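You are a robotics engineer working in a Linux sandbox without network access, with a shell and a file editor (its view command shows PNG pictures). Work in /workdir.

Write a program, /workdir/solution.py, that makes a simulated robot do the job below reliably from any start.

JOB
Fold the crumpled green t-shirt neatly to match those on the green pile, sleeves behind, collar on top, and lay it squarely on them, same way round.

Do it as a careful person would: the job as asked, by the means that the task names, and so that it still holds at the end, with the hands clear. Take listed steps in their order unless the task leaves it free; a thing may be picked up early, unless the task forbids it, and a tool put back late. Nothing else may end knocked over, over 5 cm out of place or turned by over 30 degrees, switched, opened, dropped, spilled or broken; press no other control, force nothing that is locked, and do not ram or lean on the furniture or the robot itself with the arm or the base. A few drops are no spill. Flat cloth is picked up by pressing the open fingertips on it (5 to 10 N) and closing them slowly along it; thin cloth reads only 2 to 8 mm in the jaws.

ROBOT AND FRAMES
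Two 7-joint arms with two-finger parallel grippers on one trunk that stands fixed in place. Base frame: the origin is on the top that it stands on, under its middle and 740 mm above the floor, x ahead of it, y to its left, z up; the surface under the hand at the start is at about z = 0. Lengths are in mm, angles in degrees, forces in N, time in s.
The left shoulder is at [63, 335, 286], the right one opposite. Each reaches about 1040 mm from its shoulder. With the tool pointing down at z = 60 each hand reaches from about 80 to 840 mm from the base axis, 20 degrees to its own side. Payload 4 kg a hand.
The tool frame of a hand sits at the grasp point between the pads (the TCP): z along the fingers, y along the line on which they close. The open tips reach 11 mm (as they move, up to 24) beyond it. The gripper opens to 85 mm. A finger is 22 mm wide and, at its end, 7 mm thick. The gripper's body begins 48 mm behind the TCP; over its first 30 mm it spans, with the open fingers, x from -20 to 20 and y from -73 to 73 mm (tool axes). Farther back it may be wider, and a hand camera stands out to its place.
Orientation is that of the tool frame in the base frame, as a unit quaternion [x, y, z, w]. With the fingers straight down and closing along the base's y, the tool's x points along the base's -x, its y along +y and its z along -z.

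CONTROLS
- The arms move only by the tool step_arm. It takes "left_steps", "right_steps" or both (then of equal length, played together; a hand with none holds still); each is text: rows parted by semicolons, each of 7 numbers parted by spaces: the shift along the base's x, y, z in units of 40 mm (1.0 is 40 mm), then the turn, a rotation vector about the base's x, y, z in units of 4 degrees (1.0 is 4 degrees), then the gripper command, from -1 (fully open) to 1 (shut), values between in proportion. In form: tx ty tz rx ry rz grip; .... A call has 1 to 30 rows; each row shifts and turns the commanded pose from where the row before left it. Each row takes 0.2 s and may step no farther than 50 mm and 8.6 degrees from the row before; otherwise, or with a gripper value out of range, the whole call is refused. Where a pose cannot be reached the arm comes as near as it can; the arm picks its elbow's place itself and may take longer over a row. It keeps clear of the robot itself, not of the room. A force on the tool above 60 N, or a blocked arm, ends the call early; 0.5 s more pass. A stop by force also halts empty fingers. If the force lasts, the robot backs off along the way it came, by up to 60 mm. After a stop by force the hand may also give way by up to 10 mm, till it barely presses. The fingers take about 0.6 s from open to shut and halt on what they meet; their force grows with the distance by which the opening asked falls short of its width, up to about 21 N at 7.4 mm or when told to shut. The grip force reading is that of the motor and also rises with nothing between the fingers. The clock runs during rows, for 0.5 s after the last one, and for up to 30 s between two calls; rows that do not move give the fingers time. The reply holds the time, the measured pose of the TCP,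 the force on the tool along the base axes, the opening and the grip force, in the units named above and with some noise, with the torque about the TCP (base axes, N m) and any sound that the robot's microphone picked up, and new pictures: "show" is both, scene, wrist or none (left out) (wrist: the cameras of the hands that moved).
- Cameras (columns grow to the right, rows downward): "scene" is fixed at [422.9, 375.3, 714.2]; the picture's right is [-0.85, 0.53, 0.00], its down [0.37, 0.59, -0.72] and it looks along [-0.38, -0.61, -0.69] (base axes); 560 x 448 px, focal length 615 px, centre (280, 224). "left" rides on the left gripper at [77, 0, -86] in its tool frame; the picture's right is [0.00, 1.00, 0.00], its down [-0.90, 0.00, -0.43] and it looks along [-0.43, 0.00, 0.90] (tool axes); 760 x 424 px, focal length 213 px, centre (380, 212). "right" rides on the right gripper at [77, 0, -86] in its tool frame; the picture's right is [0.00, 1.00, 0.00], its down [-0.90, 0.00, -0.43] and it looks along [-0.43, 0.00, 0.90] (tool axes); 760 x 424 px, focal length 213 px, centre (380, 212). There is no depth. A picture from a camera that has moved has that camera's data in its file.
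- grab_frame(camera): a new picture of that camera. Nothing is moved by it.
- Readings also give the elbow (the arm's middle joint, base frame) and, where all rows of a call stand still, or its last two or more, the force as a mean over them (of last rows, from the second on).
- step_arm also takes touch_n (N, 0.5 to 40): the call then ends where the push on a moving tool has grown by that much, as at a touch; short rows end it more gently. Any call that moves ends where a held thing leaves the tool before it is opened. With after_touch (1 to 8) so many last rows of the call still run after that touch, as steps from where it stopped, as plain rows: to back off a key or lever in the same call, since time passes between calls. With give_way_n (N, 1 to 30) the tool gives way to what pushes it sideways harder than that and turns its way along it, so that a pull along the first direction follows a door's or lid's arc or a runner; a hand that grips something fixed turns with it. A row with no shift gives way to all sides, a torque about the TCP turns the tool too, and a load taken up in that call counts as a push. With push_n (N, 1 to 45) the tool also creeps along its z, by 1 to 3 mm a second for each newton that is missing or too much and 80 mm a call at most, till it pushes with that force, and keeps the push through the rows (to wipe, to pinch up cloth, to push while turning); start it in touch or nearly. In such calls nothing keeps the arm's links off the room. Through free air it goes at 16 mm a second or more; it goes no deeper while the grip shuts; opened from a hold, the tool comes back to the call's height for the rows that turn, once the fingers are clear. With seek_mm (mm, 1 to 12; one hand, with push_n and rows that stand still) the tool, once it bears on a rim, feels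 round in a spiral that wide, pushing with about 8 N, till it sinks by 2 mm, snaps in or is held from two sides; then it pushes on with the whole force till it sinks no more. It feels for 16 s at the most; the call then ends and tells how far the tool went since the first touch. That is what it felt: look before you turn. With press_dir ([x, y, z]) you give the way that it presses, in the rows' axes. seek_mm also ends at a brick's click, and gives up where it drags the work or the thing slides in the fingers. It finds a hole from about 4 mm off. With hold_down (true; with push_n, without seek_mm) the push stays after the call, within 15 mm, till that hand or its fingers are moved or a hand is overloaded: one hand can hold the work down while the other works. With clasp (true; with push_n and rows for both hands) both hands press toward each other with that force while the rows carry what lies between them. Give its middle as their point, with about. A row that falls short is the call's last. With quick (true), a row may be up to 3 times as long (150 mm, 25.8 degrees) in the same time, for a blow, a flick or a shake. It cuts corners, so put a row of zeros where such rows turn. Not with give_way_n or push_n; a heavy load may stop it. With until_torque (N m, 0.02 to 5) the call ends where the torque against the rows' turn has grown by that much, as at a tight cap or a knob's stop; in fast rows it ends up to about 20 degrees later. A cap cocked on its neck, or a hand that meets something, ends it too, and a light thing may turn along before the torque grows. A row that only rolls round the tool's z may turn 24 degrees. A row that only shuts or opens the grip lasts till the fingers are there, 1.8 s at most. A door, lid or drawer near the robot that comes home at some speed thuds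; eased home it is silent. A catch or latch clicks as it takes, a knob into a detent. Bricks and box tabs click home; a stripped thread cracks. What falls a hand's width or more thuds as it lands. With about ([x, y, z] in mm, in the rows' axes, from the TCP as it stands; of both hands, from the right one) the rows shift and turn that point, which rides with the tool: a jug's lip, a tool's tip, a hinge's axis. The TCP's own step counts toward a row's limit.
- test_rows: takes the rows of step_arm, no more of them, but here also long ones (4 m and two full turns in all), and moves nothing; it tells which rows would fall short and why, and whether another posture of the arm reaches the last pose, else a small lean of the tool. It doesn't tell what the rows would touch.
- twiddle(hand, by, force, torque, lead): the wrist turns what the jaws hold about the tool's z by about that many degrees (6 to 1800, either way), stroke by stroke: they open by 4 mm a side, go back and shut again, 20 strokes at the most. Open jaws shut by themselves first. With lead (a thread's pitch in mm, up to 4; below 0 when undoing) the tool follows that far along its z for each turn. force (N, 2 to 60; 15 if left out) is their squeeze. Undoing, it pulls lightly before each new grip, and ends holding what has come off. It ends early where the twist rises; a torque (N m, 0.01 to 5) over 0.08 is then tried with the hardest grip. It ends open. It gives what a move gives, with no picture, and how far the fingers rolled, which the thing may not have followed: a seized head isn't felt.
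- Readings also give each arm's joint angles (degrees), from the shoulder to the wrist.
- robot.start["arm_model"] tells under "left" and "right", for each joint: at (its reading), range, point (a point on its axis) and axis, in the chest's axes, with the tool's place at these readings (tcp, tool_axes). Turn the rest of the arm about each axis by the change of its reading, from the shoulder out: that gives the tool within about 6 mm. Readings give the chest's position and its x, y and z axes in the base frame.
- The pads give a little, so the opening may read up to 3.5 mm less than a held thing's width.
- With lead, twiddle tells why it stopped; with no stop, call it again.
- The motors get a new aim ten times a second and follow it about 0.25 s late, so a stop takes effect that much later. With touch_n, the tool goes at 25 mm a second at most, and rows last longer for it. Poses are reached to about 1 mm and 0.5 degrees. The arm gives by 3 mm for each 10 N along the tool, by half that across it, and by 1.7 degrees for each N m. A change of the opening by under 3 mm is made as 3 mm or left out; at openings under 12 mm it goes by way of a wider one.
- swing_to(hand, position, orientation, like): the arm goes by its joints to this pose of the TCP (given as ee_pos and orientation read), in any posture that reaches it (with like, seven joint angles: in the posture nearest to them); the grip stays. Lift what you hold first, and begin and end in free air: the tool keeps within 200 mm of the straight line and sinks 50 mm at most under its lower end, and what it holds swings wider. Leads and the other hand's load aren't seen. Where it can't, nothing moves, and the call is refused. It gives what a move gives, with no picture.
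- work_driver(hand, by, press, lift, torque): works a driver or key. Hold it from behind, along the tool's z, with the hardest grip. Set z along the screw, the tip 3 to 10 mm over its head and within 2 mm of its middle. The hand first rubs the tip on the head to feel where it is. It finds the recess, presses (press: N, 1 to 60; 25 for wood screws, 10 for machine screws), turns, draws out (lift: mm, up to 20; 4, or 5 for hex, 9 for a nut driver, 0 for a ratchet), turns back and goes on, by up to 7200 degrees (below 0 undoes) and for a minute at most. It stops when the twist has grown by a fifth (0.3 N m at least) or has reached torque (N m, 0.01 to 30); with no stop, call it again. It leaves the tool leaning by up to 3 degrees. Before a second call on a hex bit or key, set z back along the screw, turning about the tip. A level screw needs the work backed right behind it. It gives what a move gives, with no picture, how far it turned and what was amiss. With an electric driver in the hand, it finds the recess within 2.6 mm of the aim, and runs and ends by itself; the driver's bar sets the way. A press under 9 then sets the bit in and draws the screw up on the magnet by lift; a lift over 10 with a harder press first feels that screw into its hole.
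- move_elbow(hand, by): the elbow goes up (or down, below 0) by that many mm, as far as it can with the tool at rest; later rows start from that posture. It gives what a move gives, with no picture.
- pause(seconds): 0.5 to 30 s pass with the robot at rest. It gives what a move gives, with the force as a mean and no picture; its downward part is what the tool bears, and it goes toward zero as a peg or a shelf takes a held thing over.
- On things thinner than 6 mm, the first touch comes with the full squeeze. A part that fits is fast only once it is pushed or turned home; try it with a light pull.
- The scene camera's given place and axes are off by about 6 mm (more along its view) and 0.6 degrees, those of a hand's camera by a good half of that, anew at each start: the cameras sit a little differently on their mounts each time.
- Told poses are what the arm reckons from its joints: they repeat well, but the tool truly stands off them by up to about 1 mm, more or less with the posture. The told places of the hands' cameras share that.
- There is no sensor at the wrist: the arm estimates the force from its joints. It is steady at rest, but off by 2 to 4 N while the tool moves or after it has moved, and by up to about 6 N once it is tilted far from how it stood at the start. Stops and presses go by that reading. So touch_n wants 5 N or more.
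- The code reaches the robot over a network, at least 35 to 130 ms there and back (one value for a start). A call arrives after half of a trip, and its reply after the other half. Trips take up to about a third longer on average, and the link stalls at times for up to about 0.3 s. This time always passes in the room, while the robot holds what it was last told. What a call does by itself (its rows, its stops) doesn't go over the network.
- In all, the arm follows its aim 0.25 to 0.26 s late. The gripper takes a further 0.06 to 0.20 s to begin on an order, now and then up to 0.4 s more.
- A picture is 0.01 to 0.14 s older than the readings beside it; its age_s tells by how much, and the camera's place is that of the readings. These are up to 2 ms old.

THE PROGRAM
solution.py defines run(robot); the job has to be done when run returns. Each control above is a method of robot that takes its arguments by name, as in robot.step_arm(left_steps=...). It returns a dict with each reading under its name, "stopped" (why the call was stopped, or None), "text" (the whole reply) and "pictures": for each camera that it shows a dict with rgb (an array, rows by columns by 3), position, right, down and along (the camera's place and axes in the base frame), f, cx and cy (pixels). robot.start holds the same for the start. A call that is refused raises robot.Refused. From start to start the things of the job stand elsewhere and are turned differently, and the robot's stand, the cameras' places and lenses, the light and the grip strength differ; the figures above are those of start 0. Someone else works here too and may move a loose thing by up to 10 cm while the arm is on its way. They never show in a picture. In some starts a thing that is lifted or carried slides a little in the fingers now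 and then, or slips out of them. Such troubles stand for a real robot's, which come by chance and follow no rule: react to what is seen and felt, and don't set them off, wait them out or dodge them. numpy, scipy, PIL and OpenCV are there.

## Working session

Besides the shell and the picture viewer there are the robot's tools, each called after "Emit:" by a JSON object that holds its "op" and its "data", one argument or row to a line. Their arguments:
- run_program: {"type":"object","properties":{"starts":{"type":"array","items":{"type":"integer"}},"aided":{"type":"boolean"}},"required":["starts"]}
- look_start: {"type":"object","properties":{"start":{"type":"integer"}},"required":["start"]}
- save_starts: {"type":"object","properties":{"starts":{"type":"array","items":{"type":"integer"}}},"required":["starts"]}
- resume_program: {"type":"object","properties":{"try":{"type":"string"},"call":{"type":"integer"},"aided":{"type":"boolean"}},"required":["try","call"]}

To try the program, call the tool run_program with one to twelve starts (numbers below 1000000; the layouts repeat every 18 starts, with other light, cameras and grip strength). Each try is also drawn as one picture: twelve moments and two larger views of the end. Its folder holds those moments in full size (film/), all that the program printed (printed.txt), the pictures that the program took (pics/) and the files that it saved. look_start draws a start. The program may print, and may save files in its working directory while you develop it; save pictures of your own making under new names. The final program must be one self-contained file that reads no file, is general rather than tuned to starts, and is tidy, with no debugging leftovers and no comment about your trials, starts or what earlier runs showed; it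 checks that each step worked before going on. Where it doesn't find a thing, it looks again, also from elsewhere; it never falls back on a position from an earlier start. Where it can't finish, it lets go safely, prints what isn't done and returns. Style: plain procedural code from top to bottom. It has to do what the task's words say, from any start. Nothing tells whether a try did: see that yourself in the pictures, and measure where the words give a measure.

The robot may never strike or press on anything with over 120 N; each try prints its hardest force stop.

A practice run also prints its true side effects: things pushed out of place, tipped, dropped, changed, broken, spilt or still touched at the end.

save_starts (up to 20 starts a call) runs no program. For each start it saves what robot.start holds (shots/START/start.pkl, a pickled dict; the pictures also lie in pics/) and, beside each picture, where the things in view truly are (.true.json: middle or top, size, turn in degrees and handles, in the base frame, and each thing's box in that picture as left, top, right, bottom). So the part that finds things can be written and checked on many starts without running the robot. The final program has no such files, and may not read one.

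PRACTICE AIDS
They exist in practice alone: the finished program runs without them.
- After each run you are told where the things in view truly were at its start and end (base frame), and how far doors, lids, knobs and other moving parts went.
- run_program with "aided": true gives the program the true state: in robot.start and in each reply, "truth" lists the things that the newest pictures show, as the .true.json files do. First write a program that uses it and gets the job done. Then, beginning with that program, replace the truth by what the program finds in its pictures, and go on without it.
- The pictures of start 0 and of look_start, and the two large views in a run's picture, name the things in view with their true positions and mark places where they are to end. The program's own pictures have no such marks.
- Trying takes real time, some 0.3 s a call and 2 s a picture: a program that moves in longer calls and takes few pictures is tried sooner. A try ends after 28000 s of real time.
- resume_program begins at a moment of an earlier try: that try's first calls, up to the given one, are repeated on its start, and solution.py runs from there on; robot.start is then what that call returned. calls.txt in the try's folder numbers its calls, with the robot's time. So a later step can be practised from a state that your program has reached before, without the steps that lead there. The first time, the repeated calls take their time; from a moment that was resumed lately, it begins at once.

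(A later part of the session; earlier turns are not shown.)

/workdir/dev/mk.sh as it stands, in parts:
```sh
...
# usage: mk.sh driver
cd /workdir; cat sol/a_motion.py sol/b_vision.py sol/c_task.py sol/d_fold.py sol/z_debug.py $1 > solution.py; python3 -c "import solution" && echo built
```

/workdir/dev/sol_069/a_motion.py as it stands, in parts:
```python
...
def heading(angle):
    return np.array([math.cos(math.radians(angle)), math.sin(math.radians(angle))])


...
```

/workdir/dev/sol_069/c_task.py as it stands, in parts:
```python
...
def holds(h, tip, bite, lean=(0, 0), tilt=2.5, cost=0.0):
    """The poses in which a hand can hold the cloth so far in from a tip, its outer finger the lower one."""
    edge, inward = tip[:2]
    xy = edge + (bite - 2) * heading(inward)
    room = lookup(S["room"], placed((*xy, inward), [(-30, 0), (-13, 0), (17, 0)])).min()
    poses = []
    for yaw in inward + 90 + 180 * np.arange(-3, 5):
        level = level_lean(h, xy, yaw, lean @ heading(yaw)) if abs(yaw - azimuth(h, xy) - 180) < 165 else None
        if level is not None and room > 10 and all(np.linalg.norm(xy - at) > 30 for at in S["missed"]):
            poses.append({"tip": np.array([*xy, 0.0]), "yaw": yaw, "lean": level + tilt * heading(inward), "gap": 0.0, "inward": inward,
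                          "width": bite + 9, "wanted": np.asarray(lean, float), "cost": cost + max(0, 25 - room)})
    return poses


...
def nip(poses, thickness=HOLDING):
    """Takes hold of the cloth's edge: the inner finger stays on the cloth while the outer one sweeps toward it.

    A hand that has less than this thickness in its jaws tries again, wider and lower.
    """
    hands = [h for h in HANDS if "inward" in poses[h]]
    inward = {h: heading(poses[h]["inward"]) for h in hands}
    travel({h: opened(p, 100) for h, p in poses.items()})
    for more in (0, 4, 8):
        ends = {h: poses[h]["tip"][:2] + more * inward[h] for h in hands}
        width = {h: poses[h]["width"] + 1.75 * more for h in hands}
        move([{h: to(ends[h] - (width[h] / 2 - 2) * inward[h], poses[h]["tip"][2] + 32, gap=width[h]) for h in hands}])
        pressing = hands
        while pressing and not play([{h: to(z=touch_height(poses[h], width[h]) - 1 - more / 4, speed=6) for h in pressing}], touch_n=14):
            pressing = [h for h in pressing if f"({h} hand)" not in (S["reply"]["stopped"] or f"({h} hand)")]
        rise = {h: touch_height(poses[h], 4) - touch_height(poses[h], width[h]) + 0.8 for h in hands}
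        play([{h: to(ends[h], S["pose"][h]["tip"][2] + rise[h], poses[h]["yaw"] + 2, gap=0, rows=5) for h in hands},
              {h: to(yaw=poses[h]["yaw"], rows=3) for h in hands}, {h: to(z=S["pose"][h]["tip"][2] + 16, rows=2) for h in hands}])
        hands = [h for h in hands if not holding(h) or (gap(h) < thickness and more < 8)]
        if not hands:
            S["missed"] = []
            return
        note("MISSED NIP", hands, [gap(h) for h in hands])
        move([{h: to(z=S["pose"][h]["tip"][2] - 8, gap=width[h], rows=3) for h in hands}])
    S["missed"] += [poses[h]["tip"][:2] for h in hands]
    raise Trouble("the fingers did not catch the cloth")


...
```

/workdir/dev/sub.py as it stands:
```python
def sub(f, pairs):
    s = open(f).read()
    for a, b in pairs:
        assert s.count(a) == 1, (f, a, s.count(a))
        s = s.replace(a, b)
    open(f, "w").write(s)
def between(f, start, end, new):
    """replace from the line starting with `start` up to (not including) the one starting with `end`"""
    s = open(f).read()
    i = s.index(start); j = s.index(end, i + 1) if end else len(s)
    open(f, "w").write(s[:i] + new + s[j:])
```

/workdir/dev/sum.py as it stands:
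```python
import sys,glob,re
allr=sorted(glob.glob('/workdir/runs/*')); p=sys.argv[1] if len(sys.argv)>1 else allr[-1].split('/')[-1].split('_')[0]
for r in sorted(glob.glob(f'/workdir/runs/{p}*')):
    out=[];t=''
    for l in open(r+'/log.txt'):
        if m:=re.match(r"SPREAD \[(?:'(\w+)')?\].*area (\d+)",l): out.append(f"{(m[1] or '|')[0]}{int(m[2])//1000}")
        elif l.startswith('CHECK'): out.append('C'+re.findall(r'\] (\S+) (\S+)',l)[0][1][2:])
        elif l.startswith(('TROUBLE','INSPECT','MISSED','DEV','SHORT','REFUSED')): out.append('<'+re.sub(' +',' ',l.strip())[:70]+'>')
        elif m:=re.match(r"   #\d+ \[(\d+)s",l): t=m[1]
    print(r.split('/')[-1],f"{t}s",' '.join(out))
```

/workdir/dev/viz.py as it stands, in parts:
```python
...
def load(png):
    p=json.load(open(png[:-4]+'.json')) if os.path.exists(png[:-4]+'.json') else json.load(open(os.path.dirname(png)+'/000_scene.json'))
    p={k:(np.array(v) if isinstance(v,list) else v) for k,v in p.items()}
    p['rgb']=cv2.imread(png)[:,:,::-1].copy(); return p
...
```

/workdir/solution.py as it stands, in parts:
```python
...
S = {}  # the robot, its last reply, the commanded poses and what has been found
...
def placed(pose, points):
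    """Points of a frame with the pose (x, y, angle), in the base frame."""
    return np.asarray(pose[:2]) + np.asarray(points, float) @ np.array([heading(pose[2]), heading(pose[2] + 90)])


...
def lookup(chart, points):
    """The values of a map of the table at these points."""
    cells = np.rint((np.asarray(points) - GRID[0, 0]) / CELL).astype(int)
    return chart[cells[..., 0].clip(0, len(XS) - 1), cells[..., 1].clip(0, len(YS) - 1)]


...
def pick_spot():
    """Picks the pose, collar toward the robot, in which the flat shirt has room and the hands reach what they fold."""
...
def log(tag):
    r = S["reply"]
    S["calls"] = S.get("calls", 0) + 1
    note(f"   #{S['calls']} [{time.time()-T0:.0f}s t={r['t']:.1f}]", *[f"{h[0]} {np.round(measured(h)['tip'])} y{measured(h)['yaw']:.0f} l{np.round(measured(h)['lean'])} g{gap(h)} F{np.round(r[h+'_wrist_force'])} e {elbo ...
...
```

View /workdir/v/a.png

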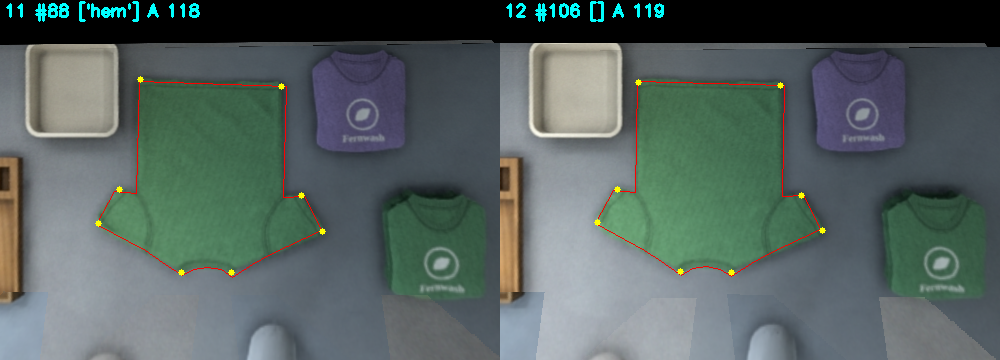

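```bash
cd /workdir; cat > dev/t29.py <<'EOF'
import sys,pickle,os,glob,re
os.chdir('/tmp')
exec(open('/workdir/solution.py').read())
for r in sorted(glob.glob('/workdir/runs/069*')):
    S.clear(); S.update(pickle.load(open(r+'/maps.pkl','rb')))
    old=S.pop("spot"); pick_spot()
    f=lambda p:[int(lookup(S["room"],placed(p,q))) for q in ((358,147),(358,-147),(118,217),(118,-217))]
    print(r[-3:],old,f(old),S["spot"],f(S["spot"]), re.findall(r"^spot.*",open(r+'/log.txt').read(),re.M))
    for l in re.findall(r"flat 0.*\n.*chosen.*\n.*\n.*\n(.*)",open(r+'/log.txt').read()): print("     ",re.findall(r"[lr] \[.*?F\[.*?\]",l))
EOF
python3 dev/t29.py; python3 - <<'EOF'
import json,glob
for f in glob.glob('/workdir/shots/4/pics/*.true.json'):
    for o in json.load(open(f))['things']:
        if 'basket' in o['name']: print(o)
EOF
```

```text
200 [252.  36.   0.] [43, 39, 165, 113] [252.  36.   0.] [43, 39, 165, 113] ['spot [252.  36.   0.] 17']
      ['l [369. 245.   2.] y181 l[10. -2.] g28.3 F[1. 0. 2.]', 'r [609. 173.   3.] y360 l[11. -1.] g28.3 F[ 1. -1.  3.]']
201 [204.  76.   0.] [35, 35, 161, 105] [204.  76.   0.] [35, 35, 161, 105] ['spot [204.  76.   0.] 30']
      ['l [321. 290.   1.] y179 l[ 1. -2.] g28.4 F[ 0. -0.  7.]', 'r [564. 215.   2.] y374 l[9. 0.] g27.6 F[-1. -0.  1.]']
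202 [ 212. -204.    0.] [27, 42, 155, 123] [ 212. -204.    0.] [27, 42, 155, 123] ['spot [ 212. -204.    0.] 31']
      ['l [571. -65.   5.] y-2 l[ 0. -2.] g28.0 F[-3.  2.  9.]', 'r [335.  10.   1.] y179 l[-0. -3.] g28.0 F[-0.  0.  1.]']
      ['l [572. -66.   8.] y0 l[ 0. -3.] g28.8 F[-2. -1. 11.]', 'r [332.   3.   3.] y180 l[15. -3.] g28.0 F[0. 1. 3.]']
203 [236.  36.   0.] [43, 43, 167, 53] [236.  36.   0.] [43, 43, 167, 53] ['spot [236.  36.   0.] 22']
      ['l [345. 242.   1.] y181 l[ 6. -2.] g27.6 F[-2.  1.  6.]', 'r [586. 175.   1.] y361 l[ 7. -1.] g28.4 F[-1.  0.  2.]']
204 [244. -60.   0.] [37, 39, 163, 117] [244. -60.   0.] [37, 39, 163, 117] ['spot [244. -60.   0.] 21']
      ['l [601.  77.   1.] y3 l[-0. -2.] g27.5 F[0. 1. 3.]', 'r [359. 135.   1.] y362 l[-0. -3.] g27.5 F[-0.  0.  1.]']
205 [ 204. -212.    0.] [33, 33, 161, 115] [ 204. -212.    0.] [33, 33, 161, 115] ['spot [ 204. -212.    0.] 34']
      ['l [560. -78.   0.] y3 l[-0. -3.] g28.5 F[ 0. -2.  1.]', 'r [318. -23.   4.] y183 l[15. -2.] g27.7 F[ 0. -1.  5.]']
206 [ 204. -212.    0.] [31, 43, 159, 117] [ 204. -212.    0.] [31, 43, 159, 117] ['spot [ 204. -212.    0.] 31']
      ['l [562. -72.   1.] y-0 l[ 0. -2.] g27.5 F[ 0. -0.  2.]', 'r [320.  -6.   1.] y180 l[-0. -3.] g28.1 F[-0. -0.  2.]']
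207 [212.  84.   0.] [35, 39, 153, 111] [212.  84.   0.] [35, 39, 153, 111] ['spot [212.  84.   0.] 28']
      ['l [321. 285.   0.] y183 l[ 1. -2.] g27.6 F[ 2. -0.  3.]', 'r [565. 221.   2.] y378 l[10.  1.] g28.4 F[2. 0. 3.]']
208 [196.  76.   0.] [53, 39, 175, 105] [196.  76.   0.] [53, 39, 175, 105] ['spot [196.  76.   0.] 31']
      ['l [317. 268.   1.] y184 l[ 0. -2.] g27.9 F[-0.  1.  2.]', 'r [561. 213.   2.] y378 l[9. 0.] g27.9 F[1. 1. 3.]']
209 [260.  36.   0.] [41, 38, 163, 115] [260.  36.   0.] [41, 38, 163, 115] ['spot [260.  36.   0.] 18']
      ['l [371. 235.   3.] y181 l[11. -2.] g27.8 F[-0. -2.  1.]', 'r [612. 170.   3.] y361 l[11. -0.] g28.5 F[-1. -0.  2.]']
210 [204. 116.   0.] [31, 30, 163, 95] [204. 116.   0.] [31, 30, 163, 95] ['spot [204. 116.   0.] 34']
      ['l [309. 316.   1.] y183 l[-2. -3.] g27.9 F[-2. -1.  2.]', 'r [554. 253.   5.] y378 l[14.  2.] g27.5 F[0. 0. 1.]']
211 [188. -20.   0.] [35, 35, 164, 111] [188. -20.   0.] [35, 35, 164, 111] ['spot [188. -20.   0.] 34']
      ['l [537. 114.   1.] y182 l[ 0. -3.] g28.8 F[-2. -2.  3.]', 'r [295. 168.   1.] y183 l[ 0. -3.] g27.6 F[0. 0. 3.]']
{'name': 'peg basket', 'centre': [575.0, 60.0, 25.0], 'size': [160.0, 170.0, 50.0], 'yaw': -90.0, 'tilt': 0, 'foot_top_z': [0.0, 50.0], 'box': [524, 227, 560, 309]}
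{'name': 'peg basket', 'centre': [575.0, 60.0, 25.0], 'size': [160.0, 170.0, 50.0], 'yaw': -90.0, 'tilt': 0, 'foot_top_z': [0.0, 50.0], 'box': [618, 208, 760, 287]}
{'name': 'peg basket', 'centre': [575.0, 60.0, 25.0], 'size': [160.0, 170.0, 50.0], 'yaw': -90.0, 'tilt': 0, 'foot_top_z': [0.0, 50.0], 'box': [368, 166, 455, 249]}
```

```bash
cd /workdir; python3 - <<'EOF'
import sys; sys.path.insert(0,'dev')
from sub import *
sub('sol/c_task.py',[
('''(17, 0)])).min()
    poses = []''','''(17, 0)])).min()
    xy = xy + np.clip(19 - room, 0, 3) * heading(inward)
    poses = []'''),
('''"width": bite + 9, "wanted"''','''"width": bite + 9, "roomy": room > 19, "wanted"'''),
('''+ 1.75 * more for h in hands}''','''+ 1.75 * more * poses[h]["roomy"] for h in hands}'''),
('''tries again, wider and lower.''','''tries again: deeper, lower and, where there is room, wider.'''),
])
EOF
dev/mk.sh dev/g1.py; cat dev/g1.py; cat dev/mk.sh
```

```text
built
ATTEMPTS = 8
LIMIT = 3600
job = run
class Late(Exception): pass
_pull_hem = pull_hem
def pull_hem(*a):
    if not _pull_hem(*a):
        note("DEV pull_hem had no plan"); return False
    return True
_survey = survey
def survey():
    _survey(); save_maps()
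_tips_of = tips_of
def tips_of(shirt):
    import pickle
    pickle.dump(np.packbits(shirt), open(f"mask{S.get('snaps', 0) + 1:02d}.pkl", "wb"))
    if time.time() - T0 > LIMIT: raise Late()
    return _tips_of(shirt)
def run(robot):
    try: job(robot)
    except Late: print("DEV: cut off"); return
    if "spot" in S: admire()
#!/bin/bash
# usage: mk.sh driver
cd /workdir; cat sol/a_motion.py sol/b_vision.py sol/c_task.py sol/d_fold.py sol/z_debug.py $1 > solution.py; python3 -c "import solution" && echo built
```

Emit:
{"op": "run_program", "data": {
  "starts": [216,220,222,223,224,231,232,233,238,241,242,250]
}}

```text
start 216: the program ran to its end; ended at 503 s after 182 calls; force stops 0; side effects: none; picture: runs/078_start216/film.png
truly, at the start (base frame, mm): green t-shirt middle [295.0, -144.0, 22.0], its own corners (two of the hem, then the upper outer ends) [[233.0, -182.0, 17.0], [240.0, -151.0, 2.0], [294.0, -173.0, 1.0], [255.0, -35.0, 1.0]], the middle of its top edge [331.0, -133.0, 4.0], 23% lying open; folded green t-shirt middle [284.0, -482.0, 51.0], turned -90.0 degrees; folded green t-shirt middle [279.0, -481.0, 30.0], turned -89.0 degrees; folded purple t-shirt middle [554.0, -346.0, 30.0], turned -89.0 degrees; folded green t-shirt middle [285.0, -487.0, 10.0], turned -91.0 degrees; folded purple t-shirt middle [560.0, -352.0, 10.0], turned -91.0 degrees; peg basket middle [575.0, 210.0, 25.0], turned -90.0 degrees
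truly, at the end (base frame, mm): green t-shirt middle [289.0, -480.0, 73.0], its own corners (two of the hem, then the upper outer ends) [[372.0, -445.0, 71.0], [374.0, -538.0, 69.0], [314.0, -447.0, 71.0], [322.0, -513.0, 75.0]], the middle of its top edge [379.0, -486.0, 65.0], 28% lying open; folded green t-shirt middle [284.0, -482.0, 51.0], turned -90.0 degrees; folded purple t-shirt middle [554.0, -346.0, 30.0], turned -89.0 degrees; folded green t-shirt middle [279.0, -481.0, 30.0], turned -89.0 degrees; folded purple t-shirt middle [560.0, -352.0, 10.0], turned -91.0 degrees; folded green t-shirt middle [285.0, -487.0, 10.0], turned -91.0 degrees; guest tray middle [305.0, 430.0, 13.0], turned -90.0 degrees; peg basket middle [575.0, 210.0, 25.0], turned -90.0 degrees; guest soap middle [225.0, 610.0, 26.0], turned -99.0 degrees; guest soap middle [315.0, 642.0, 26.0], turned -94.0 degrees
The shirt is folded and lies on the pile.

start 220: the program ran to its end; ended at 689 s after 238 calls; force stops 0; side effects: none; picture: runs/078_start220/film.png
truly, at the start (base frame, mm): green t-shirt middle [207.0, -274.0, 22.0], its own corners (two of the hem, then the upper outer ends) [[143.0, -309.0, 17.0], [152.0, -278.0, 2.0], [205.0, -303.0, 1.0], [174.0, -163.0, 1.0]], the middle of its top edge [245.0, -265.0, 4.0], 23% lying open; folded green t-shirt middle [284.0, -632.0, 51.0], turned -90.0 degrees; folded green t-shirt middle [279.0, -631.0, 30.0], turned -89.0 degrees; folded green t-shirt middle [285.0, -637.0, 10.0], turned -91.0 degrees; folded purple t-shirt middle [554.0, -496.0, 30.0], turned -89.0 degrees; folded purple t-shirt middle [560.0, -502.0, 10.0], turned -91.0 degrees; peg basket middle [575.0, 60.0, 25.0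], turned -90.0 degrees
truly, at the end (base frame, mm): green t-shirt middle [280.0, -633.0, 74.0], its own corners (two of the hem, then the upper outer ends) [[367.0, -604.0, 74.0], [356.0, -655.0, 69.0], [306.0, -595.0, 77.0], [305.0, -665.0, 74.0]], the middle of its top edge [366.0, -637.0, 76.0], 26% lying open; folded green t-shirt middle [284.0, -632.0, 51.0], turned -90.0 degrees; folded purple t-shirt middle [554.0, -496.0, 30.0], turned -89.0 degrees; folded green t-shirt middle [279.0, -631.0, 30.0], turned -89.0 degrees; folded green t-shirt middle [285.0, -637.0, 10.0], turned -91.0 degrees; folded purple t-shirt middle [560.0, -502.0, 10.0], turned -91.0 degrees; guest tray middle [305.0, 280.0, 13.0], turned -90.0 degrees; guest soap middle [315.0, 492.0, 26.0], turned -94.0 degrees; guest soap middle [225.0, 460.0, 26.0], turned -99.0 degrees; guest soap middle [225.0, 524.0, 26.0], turned -89.0 degrees; guest soap middle [315.0, 556.0, 26.0], turned -84.0 degrees; guest soap middle [225.0, 588.0, 26.0], turned -79.0 degrees
Starting over: the fingers did not catch the cloth
The shirt is folded and lies on the pile.

start 222: the program ran to its end; ended at 480 s after 164 calls; force stops 0; side effects: none; picture: runs/078_start222/film.png
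truly, at the start (base frame, mm): green t-shirt middle [335.0, -158.0, 22.0], its own corners (two of the hem, then the upper outer ends) [[285.0, -211.0, 17.0], [284.0, -179.0, 2.0], [342.0, -186.0, 1.0], [267.0, -63.0, 1.0]], the middle of its top edge [367.0, -137.0, 4.0], 24% lying open; folded green t-shirt middle [334.0, -482.0, 51.0], turned -90.0 degrees; folded green t-shirt middle [329.0, -481.0, 30.0], turned -89.0 degrees; folded green t-shirt middle [335.0, -487.0, 10.0], turned -91.0 degrees; folded purple t-shirt middle [604.0, -346.0, 30.0], turned -89.0 degrees; folded purple t-shirt middle [610.0, -352.0, 10.0], turned -91.0 degrees; peg basket middle [625.0, 210.0, 25.0], turned -90.0 degrees
truly, at the end (base frame, mm): green t-shirt middle [332.0, -477.0, 74.0], its own corners (two of the hem, then the upper outer ends) [[412.0, -460.0, 70.0], [414.0, -531.0, 71.0], [355.0, -442.0, 75.0], [356.0, -491.0, 69.0]], the middle of its top edge [424.0, -483.0, 68.0], 27% lying open; folded green t-shirt middle [334.0, -482.0, 51.0], turned -90.0 degrees; folded purple t-shirt middle [604.0, -346.0, 30.0], turned -89.0 degrees; folded green t-shirt middle [329.0, -481.0, 30.0], turned -89.0 degrees; folded green t-shirt middle [335.0, -487.0, 10.0], turned -91.0 degrees; folded purple t-shirt middle [610.0, -352.0, 10.0], turned -91.0 degrees; guest tray middle [355.0, 430.0, 13.0], turned -90.0 degrees; peg basket middle [625.0, 210.0, 25.0], turned -90.0 degrees; guest soap middle [365.0, 642.0, 26.0], turned -94.0 degrees; guest soap middle [275.0, 610.0, 26.0], turned -99.0 degrees
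The shirt is folded and lies on the pile.

start 223: the program ran to its end; ended at 478 s after 166 calls; force stops 0; side effects: none; picture: runs/078_start223/film.png
truly, at the start (base frame, mm): green t-shirt middle [235.0, -288.0, 22.0], its own corners (two of the hem, then the upper outer ends) [[192.0, -347.0, 17.0], [186.0, -315.0, 2.0], [245.0, -315.0, 1.0], [157.0, -202.0, 1.0]], the middle of its top edge [264.0, -264.0, 4.0], 23% lying open; folded green t-shirt middle [284.0, -632.0, 51.0], turned -90.0 degrees; folded purple t-shirt middle [554.0, -496.0, 30.0], turned -89.0 degrees; folded green t-shirt middle [279.0, -631.0, 30.0], turned -89.0 degrees; folded purple t-shirt middle [560.0, -502.0, 10.0], turned -91.0 degrees; folded green t-shirt middle [285.0, -637.0, 10.0], turned -91.0 degrees; peg basket middle [575.0, 60.0, 25.0], turned -90.0 degrees
truly, at the end (base frame, mm): green t-shirt middle [277.0, -639.0, 73.0], its own corners (two of the hem, then the upper outer ends) [[363.0, -595.0, 71.0], [366.0, -663.0, 74.0], [296.0, -608.0, 74.0], [305.0, -666.0, 73.0]], the middle of its top edge [366.0, -645.0, 70.0], 28% lying open; folded green t-shirt middle [284.0, -632.0, 51.0], turned -90.0 degrees; folded green t-shirt middle [279.0, -631.0, 30.0], turned -89.0 degrees; folded purple t-shirt middle [554.0, -496.0, 30.0], turned -89.0 degrees; folded green t-shirt middle [285.0, -637.0, 10.0], turned -91.0 degrees; folded purple t-shirt middle [560.0, -502.0, 10.0], turned -91.0 degrees; guest tray middle [305.0, 280.0, 13.0], turned -90.0 degrees; guest soap middle [315.0, 492.0, 26.0], turned -94.0 degrees; guest soap middle [225.0, 460.0, 26.0], turned -99.0 degrees; guest soap middle [225.0, 524.0, 26.0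], turned -89.0 degrees; guest soap middle [315.0, 556.0, 26.0], turned -84.0 degrees; guest soap middle [225.0, 588.0, 26.0], turned -79.0 degrees
The shirt is folded and lies on the pile.

start 224: the program ran to its end; ended at 400 s after 140 calls; force stops 0; side effects: none; picture: runs/078_start224/film.png
truly, at the start (base frame, mm): green t-shirt middle [268.0, -318.0, 22.0], its own corners (two of the hem, then the upper outer ends) [[200.0, -342.0, 17.0], [213.0, -313.0, 2.0], [262.0, -346.0, 1.0], [253.0, -203.0, 1.0]], the middle of its top edge [306.0, -315.0, 4.0], 23% lying open; folded green t-shirt middle [284.0, -632.0, 51.0], turned -90.0 degrees; folded purple t-shirt middle [554.0, -496.0, 30.0], turned -89.0 degrees; folded green t-shirt middle [279.0, -631.0, 30.0], turned -89.0 degrees; peg basket middle [575.0, 60.0, 25.0], turned -90.0 degrees; folded purple t-shirt middle [560.0, -502.0, 10.0], turned -91.0 degrees; folded green t-shirt middle [285.0, -637.0, 10.0], turned -91.0 degrees
truly, at the end (base frame, mm): green t-shirt middle [286.0, -636.0, 76.0], its own corners (two of the hem, then the upper outer ends) [[378.0, -604.0, 71.0], [372.0, -695.0, 71.0], [306.0, -611.0, 83.0], [308.0, -677.0, 71.0]], the middle of its top edge [367.0, -631.0, 68.0], 26% lying open; folded green t-shirt middle [284.0, -632.0, 51.0], turned -90.0 degrees; folded purple t-shirt middle [554.0, -496.0, 30.0], turned -89.0 degrees; folded green t-shirt middle [279.0, -631.0, 30.0], turned -89.0 degrees; folded green t-shirt middle [285.0, -637.0, 10.0], turned -91.0 degrees; folded purple t-shirt middle [560.0, -502.0, 10.0], turned -91.0 degrees; guest tray middle [305.0, 280.0, 13.0], turned -90.0 degrees; guest soap middle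 [315.0, 492.0, 26.0], turned -94.0 degrees; guest soap middle [225.0, 460.0, 26.0], turned -99.0 degrees; guest soap middle [315.0, 556.0, 26.0], turned -84.0 degrees; guest soap middle [225.0, 524.0, 26.0], turned -89.0 degrees; guest soap middle [225.0, 588.0, 26.0], turned -79.0 degrees
The shirt is folded and lies on the pile.

start 231: the program ran to its end; ended at 492 s after 173 calls; force stops 0; side effects: none; picture: runs/078_start231/film.png
truly, at the start (base frame, mm): green t-shirt middle [295.0, -155.0, 22.0], its own corners (two of the hem, then the upper outer ends) [[245.0, -207.0, 17.0], [244.0, -175.0, 2.0], [302.0, -183.0, 1.0], [228.0, -59.0, 1.0]], the middle of its top edge [327.0, -134.0, 4.0], 23% lying open; folded green t-shirt middle [284.0, -482.0, 51.0], turned -90.0 degrees; folded green t-shirt middle [279.0, -481.0, 30.0], turned -89.0 degrees; folded purple t-shirt middle [554.0, -346.0, 30.0], turned -89.0 degrees; folded green t-shirt middle [285.0, -487.0, 10.0], turned -91.0 degrees; folded purple t-shirt middle [560.0, -352.0, 10.0], turned -91.0 degrees; peg basket middle [575.0, 210.0, 25.0], turned -90.0 degrees
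truly, at the end (base frame, mm): green t-shirt middle [287.0, -480.0, 73.0], its own corners (two of the hem, then the upper outer ends) [[358.0, -448.0, 73.0], [365.0, -535.0, 70.0], [323.0, -439.0, 72.0], [324.0, -505.0, 73.0]], the middle of its top edge [378.0, -497.0, 62.0], 28% lying open; folded green t-shirt middle [284.0, -482.0, 51.0], turned -90.0 degrees; folded purple t-shirt middle [554.0, -346.0, 30.0], turned -89.0 degrees; folded green t-shirt middle [279.0, -481.0, 30.0], turned -89.0 degrees; folded green t-shirt middle [285.0, -487.0, 10.0], turned -91.0 degrees; folded purple t-shirt middle [560.0, -352.0, 10.0], turned -91.0 degrees; guest tray middle [305.0, 430.0, 13.0], turned -90.0 degrees; peg basket middle [575.0, 210.0, 25.0], turned -90.0 degrees; guest soap middle [225.0, 610.0, 26.0], turned -99.0 degrees; guest soap middle [315.0, 642.0, 26.0], turned -94.0 degrees
The shirt is folded and lies on the pile.

start 232: the program ran to its end; ended at 463 s after 170 calls; force stops 0; side effects: none; picture: runs/078_start232/film.png
truly, at the start (base frame, mm): green t-shirt middle [330.0, -210.0, 22.0], its own corners (two of the hem, then the upper outer ends) [[267.0, -248.0, 17.0], [275.0, -216.0, 2.0], [329.0, -239.0, 1.0], [291.0, -100.0, 1.0]], the middle of its top edge [366.0, -200.0, 4.0], 23% lying open; peg basket middle [625.0, 110.0, 25.0], turned -90.0 degrees; folded green t-shirt middle [334.0, -582.0, 51.0], turned -90.0 degrees; folded green t-shirt middle [329.0, -581.0, 30.0], turned -89.0 degrees; folded green t-shirt middle [335.0, -587.0, 10.0], turned -91.0 degrees; folded purple t-shirt middle [604.0, -446.0, 30.0], turned -89.0 degrees; folded purple t-shirt middle [610.0, -452.0, 10.0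], turned -91.0 degrees
truly, at the end (base frame, mm): green t-shirt middle [326.0, -579.0, 77.0], its own corners (two of the hem, then the upper outer ends) [[414.0, -563.0, 76.0], [399.0, -639.0, 68.0], [353.0, -560.0, 72.0], [342.0, -621.0, 73.0]], the middle of its top edge [414.0, -594.0, 69.0], 25% lying open; folded green t-shirt middle [334.0, -582.0, 51.0], turned -90.0 degrees; folded purple t-shirt middle [604.0, -446.0, 30.0], turned -89.0 degrees; folded green t-shirt middle [329.0, -581.0, 30.0], turned -89.0 degrees; folded green t-shirt middle [335.0, -587.0, 10.0], turned -91.0 degrees; folded purple t-shirt middle [610.0, -452.0, 10.0], turned -91.0 degrees; guest tray middle [355.0, 330.0, 13.0], turned -90.0 degrees; guest soap middle [365.0, 542.0, 26.0], turned -94.0 degrees; guest soap middle [275.0, 510.0, 26.0], turned -99.0 degrees; guest soap middle [365.0, 606.0, 26.0], turned -84.0 degrees; guest soap middle [275.0, 574.0, 26.0], turned -89.0 degrees; peg basket middle [625.0, 110.0, 25.0], turned -90.0 degrees
Starting over: the fingers did not catch the cloth
The shirt is folded and lies on the pile.

start 233: the program ran to its end; ended at 393 s after 143 calls; force stops 0; side effects: none; picture: runs/078_start233/film.png
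truly, at the start (base frame, mm): green t-shirt middle [343.0, -76.0, 22.0], its own corners (two of the hem, then the upper outer ends) [[286.0, -119.0, 17.0], [290.0, -88.0, 2.0], [346.0, -104.0, 1.0], [293.0, 30.0, 1.0]], the middle of its top edge [379.0, -61.0, 4.0], 23% lying open; folded green t-shirt middle [334.0, -482.0, 51.0], turned -90.0 degrees; folded green t-shirt middle [329.0, -481.0, 30.0], turned -89.0 degrees; folded green t-shirt middle [335.0, -487.0, 10.0], turned -91.0 degrees; folded purple t-shirt middle [604.0, -346.0, 30.0], turned -89.0 degrees; peg basket middle [625.0, 210.0, 25.0], turned -90.0 degrees; folded purple t-shirt middle [610.0, -352.0, 10.0], turned -91.0 degrees
truly, at the end (base frame, mm): green t-shirt middle [332.0, -478.0, 73.0], its own corners (two of the hem, then the upper outer ends) [[410.0, -444.0, 72.0], [418.0, -510.0, 68.0], [359.0, -448.0, 70.0], [362.0, -512.0, 75.0]], the middle of its top edge [421.0, -483.0, 68.0], 27% lying open; folded green t-shirt middle [334.0, -482.0, 51.0], turned -90.0 degrees; folded purple t-shirt middle [604.0, -346.0, 30.0], turned -89.0 degrees; folded green t-shirt middle [329.0, -481.0, 30.0], turned -89.0 degrees; folded green t-shirt middle [335.0, -487.0, 10.0], turned -91.0 degrees; folded purple t-shirt middle [610.0, -352.0, 10.0], turned -91.0 degrees; guest tray middle [355.0, 430.0, 13.0], turned -90.0 degrees; peg basket middle [625.0, 210.0, 25.0], turned -90.0 degrees; guest soap middle [365.0, 642.0, 26.0], turned -94.0 degrees; guest soap middle [275.0, 610.0, 26.0], turned -99.0 degrees
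The shirt is folded and lies on the pile.

start 238: the program ran to its end; ended at 523 s after 178 calls; force stops 0; side effects: none; picture: runs/078_start238/film.png
truly, at the start (base frame, mm): green t-shirt middle [207.0, -274.0, 22.0], its own corners (two of the hem, then the upper outer ends) [[143.0, -309.0, 17.0], [152.0, -278.0, 2.0], [205.0, -303.0, 1.0], [174.0, -163.0, 1.0]], the middle of its top edge [245.0, -265.0, 4.0], 23% lying open; folded green t-shirt middle [284.0, -632.0, 51.0], turned -90.0 degrees; folded green t-shirt middle [279.0, -631.0, 30.0], turned -89.0 degrees; folded purple t-shirt middle [554.0, -496.0, 30.0], turned -89.0 degrees; folded green t-shirt middle [285.0, -637.0, 10.0], turned -91.0 degrees; folded purple t-shirt middle [560.0, -502.0, 10.0], turned -91.0 degrees; peg basket middle [575.0, 60.0, 25.0], turned -90.0 degrees
truly, at the end (base frame, mm): green t-shirt middle [272.0, -633.0, 76.0], its own corners (two of the hem, then the upper outer ends) [[346.0, -599.0, 72.0], [345.0, -669.0, 77.0], [309.0, -620.0, 66.0], [304.0, -657.0, 74.0]], the middle of its top edge [364.0, -648.0, 67.0], 26% lying open; folded green t-shirt middle [284.0, -632.0, 51.0], turned -90.0 degrees; folded purple t-shirt middle [554.0, -496.0, 30.0], turned -89.0 degrees; folded green t-shirt middle [279.0, -631.0, 30.0], turned -89.0 degrees; folded green t-shirt middle [285.0, -637.0, 10.0], turned -91.0 degrees; folded purple t-shirt middle [560.0, -502.0, 10.0], turned -91.0 degrees; guest tray middle [305.0, 280.0, 13.0], turned -90.0 degrees; guest soap middle [315.0, 492.0, 26.0], turned -94.0 degrees; guest soap middle [225.0, 460.0, 26.0], turned -99.0 degrees; guest soap middle [225.0, 524.0, 26.0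], turned -89.0 degrees; guest soap middle [315.0, 556.0, 26.0], turned -84.0 degrees; guest soap middle [225.0, 588.0, 26.0], turned -79.0 degrees
The shirt is folded and lies on the pile.

start 241: the program ran to its end; ended at 773 s after 270 calls; force stops 0; side effects: none; picture: runs/078_start241/film.png
truly, at the start (base frame, mm): green t-shirt middle [235.0, -288.0, 22.0], its own corners (two of the hem, then the upper outer ends) [[192.0, -347.0, 17.0], [186.0, -315.0, 2.0], [245.0, -315.0, 1.0], [157.0, -202.0, 1.0]], the middle of its top edge [264.0, -264.0, 4.0], 23% lying open; folded purple t-shirt middle [554.0, -496.0, 30.0], turned -89.0 degrees; folded purple t-shirt middle [560.0, -502.0, 10.0], turned -91.0 degrees; folded green t-shirt middle [284.0, -632.0, 51.0], turned -90.0 degrees; folded green t-shirt middle [279.0, -631.0, 30.0], turned -89.0 degrees; folded green t-shirt middle [285.0, -637.0, 10.0], turned -91.0 degrees; peg basket middle [575.0, 60.0, 25.0], turned -90.0 degrees
truly, at the end (base frame, mm): green t-shirt middle [284.0, -630.0, 72.0], its own corners (two of the hem, then the upper outer ends) [[361.0, -593.0, 71.0], [372.0, -670.0, 71.0], [307.0, -591.0, 71.0], [311.0, -649.0, 70.0]], the middle of its top edge [379.0, -622.0, 63.0], 27% lying open; folded green t-shirt middle [284.0, -632.0, 51.0], turned -90.0 degrees; folded purple t-shirt middle [554.0, -496.0, 30.0], turned -89.0 degrees; folded green t-shirt middle [279.0, -631.0, 30.0], turned -89.0 degrees; folded green t-shirt middle [285.0, -637.0, 10.0], turned -91.0 degrees; folded purple t-shirt middle [560.0, -502.0, 10.0], turned -91.0 degrees; guest tray middle [305.0, 280.0, 13.0], turned -90.0 degrees; guest soap middle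 [315.0, 492.0, 26.0], turned -94.0 degrees; guest soap middle [225.0, 460.0, 26.0], turned -99.0 degrees; guest soap middle [225.0, 524.0, 26.0], turned -89.0 degrees; guest soap middle [315.0, 556.0, 26.0], turned -84.0 degrees; guest soap middle [225.0, 588.0, 26.0], turned -79.0 degrees
Starting over: the shirt could not be spread
The shirt is folded and lies on the pile.

start 242: the program ran to its end; ended at 357 s after 126 calls; force stops 0; side effects: none; picture: runs/078_start242/film.png
truly, at the start (base frame, mm): green t-shirt middle [268.0, -318.0, 22.0], its own corners (two of the hem, then the upper outer ends) [[200.0, -342.0, 17.0], [213.0, -313.0, 2.0], [262.0, -346.0, 1.0], [253.0, -203.0, 1.0]], the middle of its top edge [306.0, -315.0, 4.0], 23% lying open; folded green t-shirt middle [284.0, -632.0, 51.0], turned -90.0 degrees; folded green t-shirt middle [279.0, -631.0, 30.0], turned -89.0 degrees; folded purple t-shirt middle [554.0, -496.0, 30.0], turned -89.0 degrees; folded green t-shirt middle [285.0, -637.0, 10.0], turned -91.0 degrees; folded purple t-shirt middle [560.0, -502.0, 10.0], turned -91.0 degrees; peg basket middle [575.0, 60.0, 25.0], turned -90.0 degrees
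truly, at the end (base frame, mm): green t-shirt middle [280.0, -638.0, 75.0], its own corners (two of the hem, then the upper outer ends) [[367.0, -604.0, 70.0], [365.0, -672.0, 74.0], [282.0, -613.0, 80.0], [313.0, -667.0, 71.0]], the middle of its top edge [360.0, -643.0, 67.0], 26% lying open; folded green t-shirt middle [284.0, -632.0, 51.0], turned -90.0 degrees; folded purple t-shirt middle [554.0, -496.0, 30.0], turned -89.0 degrees; folded green t-shirt middle [279.0, -631.0, 30.0], turned -89.0 degrees; folded green t-shirt middle [285.0, -637.0, 10.0], turned -91.0 degrees; folded purple t-shirt middle [560.0, -502.0, 10.0], turned -91.0 degrees; guest tray middle [305.0, 280.0, 13.0], turned -90.0 degrees; guest soap middle [315.0, 492.0, 26.0], turned -94.0 degrees; guest soap middle [225.0, 460.0, 26.0], turned -99.0 degrees; guest soap middle [225.0, 524.0, 26.0], turned -89.0 degrees; guest soap middle [315.0, 556.0, 26.0], turned -84.0 degrees; guest soap middle [225.0, 588.0, 26.0], turned -79.0 degrees
The shirt is folded and lies on the pile.

start 250: the program ran to its end; ended at 490 s after 171 calls; force stops 0; side effects: none; picture: runs/078_start250/film.png
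truly, at the start (base frame, mm): green t-shirt middle [330.0, -210.0, 22.0], its own corners (two of the hem, then the upper outer ends) [[267.0, -248.0, 17.0], [275.0, -216.0, 2.0], [329.0, -239.0, 1.0], [291.0, -100.0, 1.0]], the middle of its top edge [366.0, -200.0, 4.0], 23% lying open; folded green t-shirt middle [334.0, -582.0, 51.0], turned -90.0 degrees; folded green t-shirt middle [329.0, -581.0, 30.0], turned -89.0 degrees; folded green t-shirt middle [335.0, -587.0, 10.0], turned -91.0 degrees; folded purple t-shirt middle [604.0, -446.0, 30.0], turned -89.0 degrees; folded purple t-shirt middle [610.0, -452.0, 10.0], turned -91.0 degrees; peg basket middle [625.0, 110.0, 25.0], turned -90.0 degrees
truly, at the end (base frame, mm): green t-shirt middle [329.0, -581.0, 73.0], its own corners (two of the hem, then the upper outer ends) [[411.0, -544.0, 74.0], [412.0, -635.0, 71.0], [352.0, -543.0, 74.0], [361.0, -600.0, 70.0]], the middle of its top edge [425.0, -586.0, 69.0], 28% lying open; folded green t-shirt middle [334.0, -582.0, 51.0], turned -90.0 degrees; folded purple t-shirt middle [604.0, -446.0, 30.0], turned -89.0 degrees; folded green t-shirt middle [329.0, -581.0, 30.0], turned -89.0 degrees; folded purple t-shirt middle [610.0, -452.0, 10.0], turned -91.0 degrees; folded green t-shirt middle [335.0, -587.0, 10.0], turned -91.0 degrees; guest tray middle [355.0, 330.0, 13.0], turned -90.0 degrees; guest soap middle [365.0, 542.0, 26.0], turned -94.0 degrees; guest soap middle [275.0, 510.0, 26.0], turned -99.0 degrees; guest soap middle [365.0, 606.0, 26.0], turned -84.0 degrees; guest soap middle [275.0, 574.0, 26.0], turned -89.0 degrees; peg basket middle [625.0, 110.0, 25.0], turned -90.0 degrees
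The shirt is folded and lies on the pile.
```

```bash
cd /workdir; rm -rf dev/sol_078; cp -r sol dev/sol_078; python3 dev/sum.py 078; python3 dev/ends.py 078
```

```text
078_start216 1922s |26 d43 d51 o63 o79 h110 d43 o65 o78 h105 s101 h112 C93 C93 C951 C962 <INSPECT 77 52 435 495 overhang 10 shift [-19.2 -8.1] creased 0.0>
078_start220 2288s |27 d41 d41 o76 s73 h112 s105 h114 s108 h119 <MISSED NIP ['left'] [0.0]> <MISSED NIP ['left'] [0.0]> <MISSED NIP ['left'] [0.0]> <TROUBLE the fingers did not catch the cloth> |119 s106 h117 s108 h118 s108 h121 C943 C941 C954 C955 C953 <INSPECT 85 59 552 563 overhang 1 shift [-1.1 -0.6] creased 0.0>
078_start222 1871s |26 d36 d52 o73 o82 h111 d48 o72 o78 h114 C928 C966 C945 C955 <INSPECT 88 58 422 508 overhang 9 shift [ -9.4 -13.9] creased 0.0>
078_start223 1799s |26 d46 d63 o83 o80 h111 s100 h118 s108 h118 C956 C959 <MISSED NIP ['right'] [1.7]> C964 C941 C965 <INSPECT 87 53 568 569 overhang 7 shift [1.9 5.2] creased 0.0>
078_start224 1541s |26 d41 d41 o86 s76 h112 s105 h118 C93 C955 C934 C935 C962 <INSPECT 92 58 450 536 overhang 6 shift [-5. -5.] creased 0.0>
078_start231 1960s |26 d37 d49 o70 o79 h114 d44 o66 o82 h113 C926 C939 C948 C948 C94 <INSPECT 87 59 455 496 overhang 14 shift [-27.4 0.7] creased 0.0>
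078_start232 1726s |26 d32 <MISSED NIP ['right'] [0.0]> <MISSED NIP ['right'] [0.0]> <MISSED NIP ['right'] [0.0]> <TROUBLE the fingers did not catch the cloth> |31 d37 d47 o76 o81 h110 s101 h115 C926 C929 C914 C914 C921 <INSPECT 93 57 558 552 overhang 1 shift [ 0.5 -6.4] creased 0.0>
078_start233 1586s |25 d45 d46 o54 <MISSED NIP ['right'] [0.0]> <MISSED NIP ['right'] [0.0]> o81 h101 s100 h113 C931 C948 C952 C957 <INSPECT 82 57 438 464 overhang 9 shift [-11.6 -9.8] creased 0.0>
078_start238 2002s |26 d37 d41 o86 d51 o85 h117 d52 o78 o82 h112 C916 C9 C908 C917 C919 <INSPECT 92 58 505 534 overhang 11 shift [ 3.3 -2.1] creased 0.0>
078_start241 2584s |26 d44 d51 o72 o85 h109 d49 o82 h85 s86 h90 s91 h93 s91 h94 o65 <TROUBLE the shirt could not be spread> |66 o66 o83 h116 C952 C945 C936 C93 C914 <INSPECT 87 59 562 546 overhang 7 shift [-15.3 -4.7] creased 0.0>
078_start242 1391s |27 d38 d51 o74 o80 h114 C918 C953 <MISSED NIP ['right'] [1.5]> C948 C944 C952 <INSPECT 90 57 528 538 overhang 7 shift [4.2 4.3] creased 0.0>
078_start250 1983s |26 d34 d47 o66 o82 h114 d44 o77 s81 h115 C921 C96 <MISSED NIP ['left'] [1.9]> C939 C942 C932 <INSPECT 82 58 465 494 overhang 8 shift [-11.1 -4.3] creased 0.0>
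```

View /workdir/v/a.png

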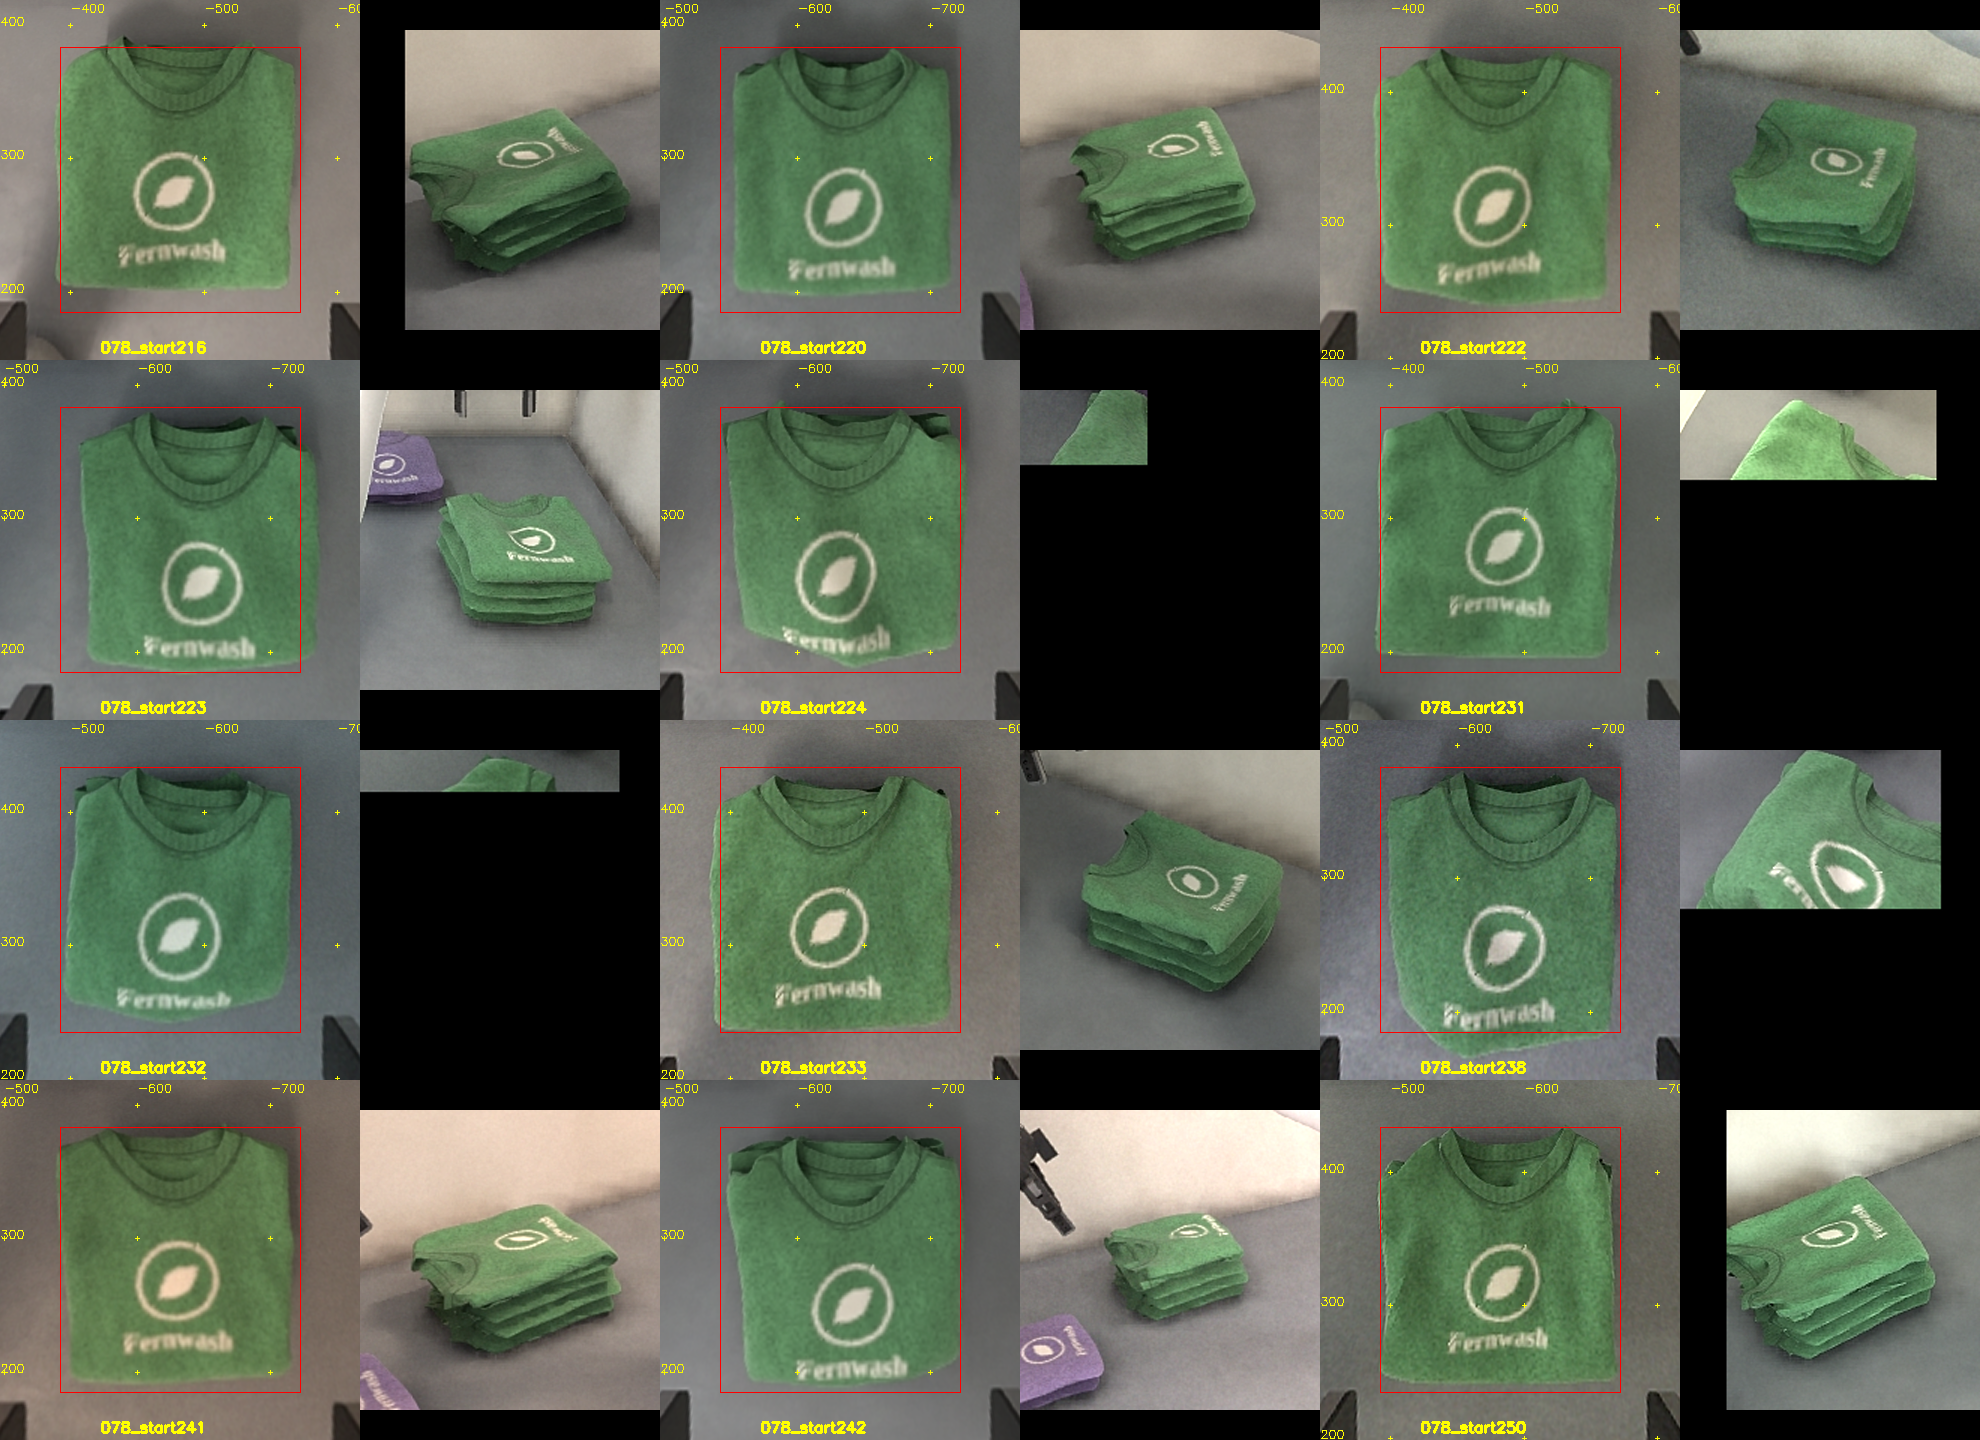

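```bash
cd /workdir/dev; cat t26.py; python3 t26.py 078_start224 078_start232 078_start238 078_start242 078_start220
```

```text
from seg import *
ims=[]
for a in sys.argv[1:]:
    r='/workdir/runs/'+a; txt=open(r+'/log.txt').read()
    E=np.array([float(x) for x in re.search(r'mount errors \d+ \[(.*?)\]',txt).group(1).split()]); E=dict(zip(HANDS,E.reshape(2,6)))
    L=looks(r); i=max(k for k,x in enumerate(L) if x[1].startswith('SPREAD'))
    row=[x for x in L[i:]]; row=row[:4]+row[-1:]
    for sn,l,k,_,_ in row:
        views=remounted(views_of(r,k),E); green,seen=green_map(views,4)
        shirt=[p for p in patches(green,6000) if (p&S['pile']['mask']).sum()<0.2*S['pile']['mask'].sum()][0]
        c=GRID[shirt].mean(0); P=c+np.dstack(np.meshgrid(np.arange(200,-220,-1.),np.arange(200,-200,-1.),indexing='ij'))
        im=np.hstack([(np.exp(sample(p,P[:,i*200:(i+1)*200],12,.3)[0])-4)*1.4 for i,(h,p) in enumerate(views)]).clip(0,255).astype(np.uint8)[:,:,::-1].copy()
        cv2.putText(im,f'{a[-3:]} {k}',(4,16),0,.6,(255,255,0),2); ims.append(im)
sheet(ims,5,'/workdir/v/a.png')
```

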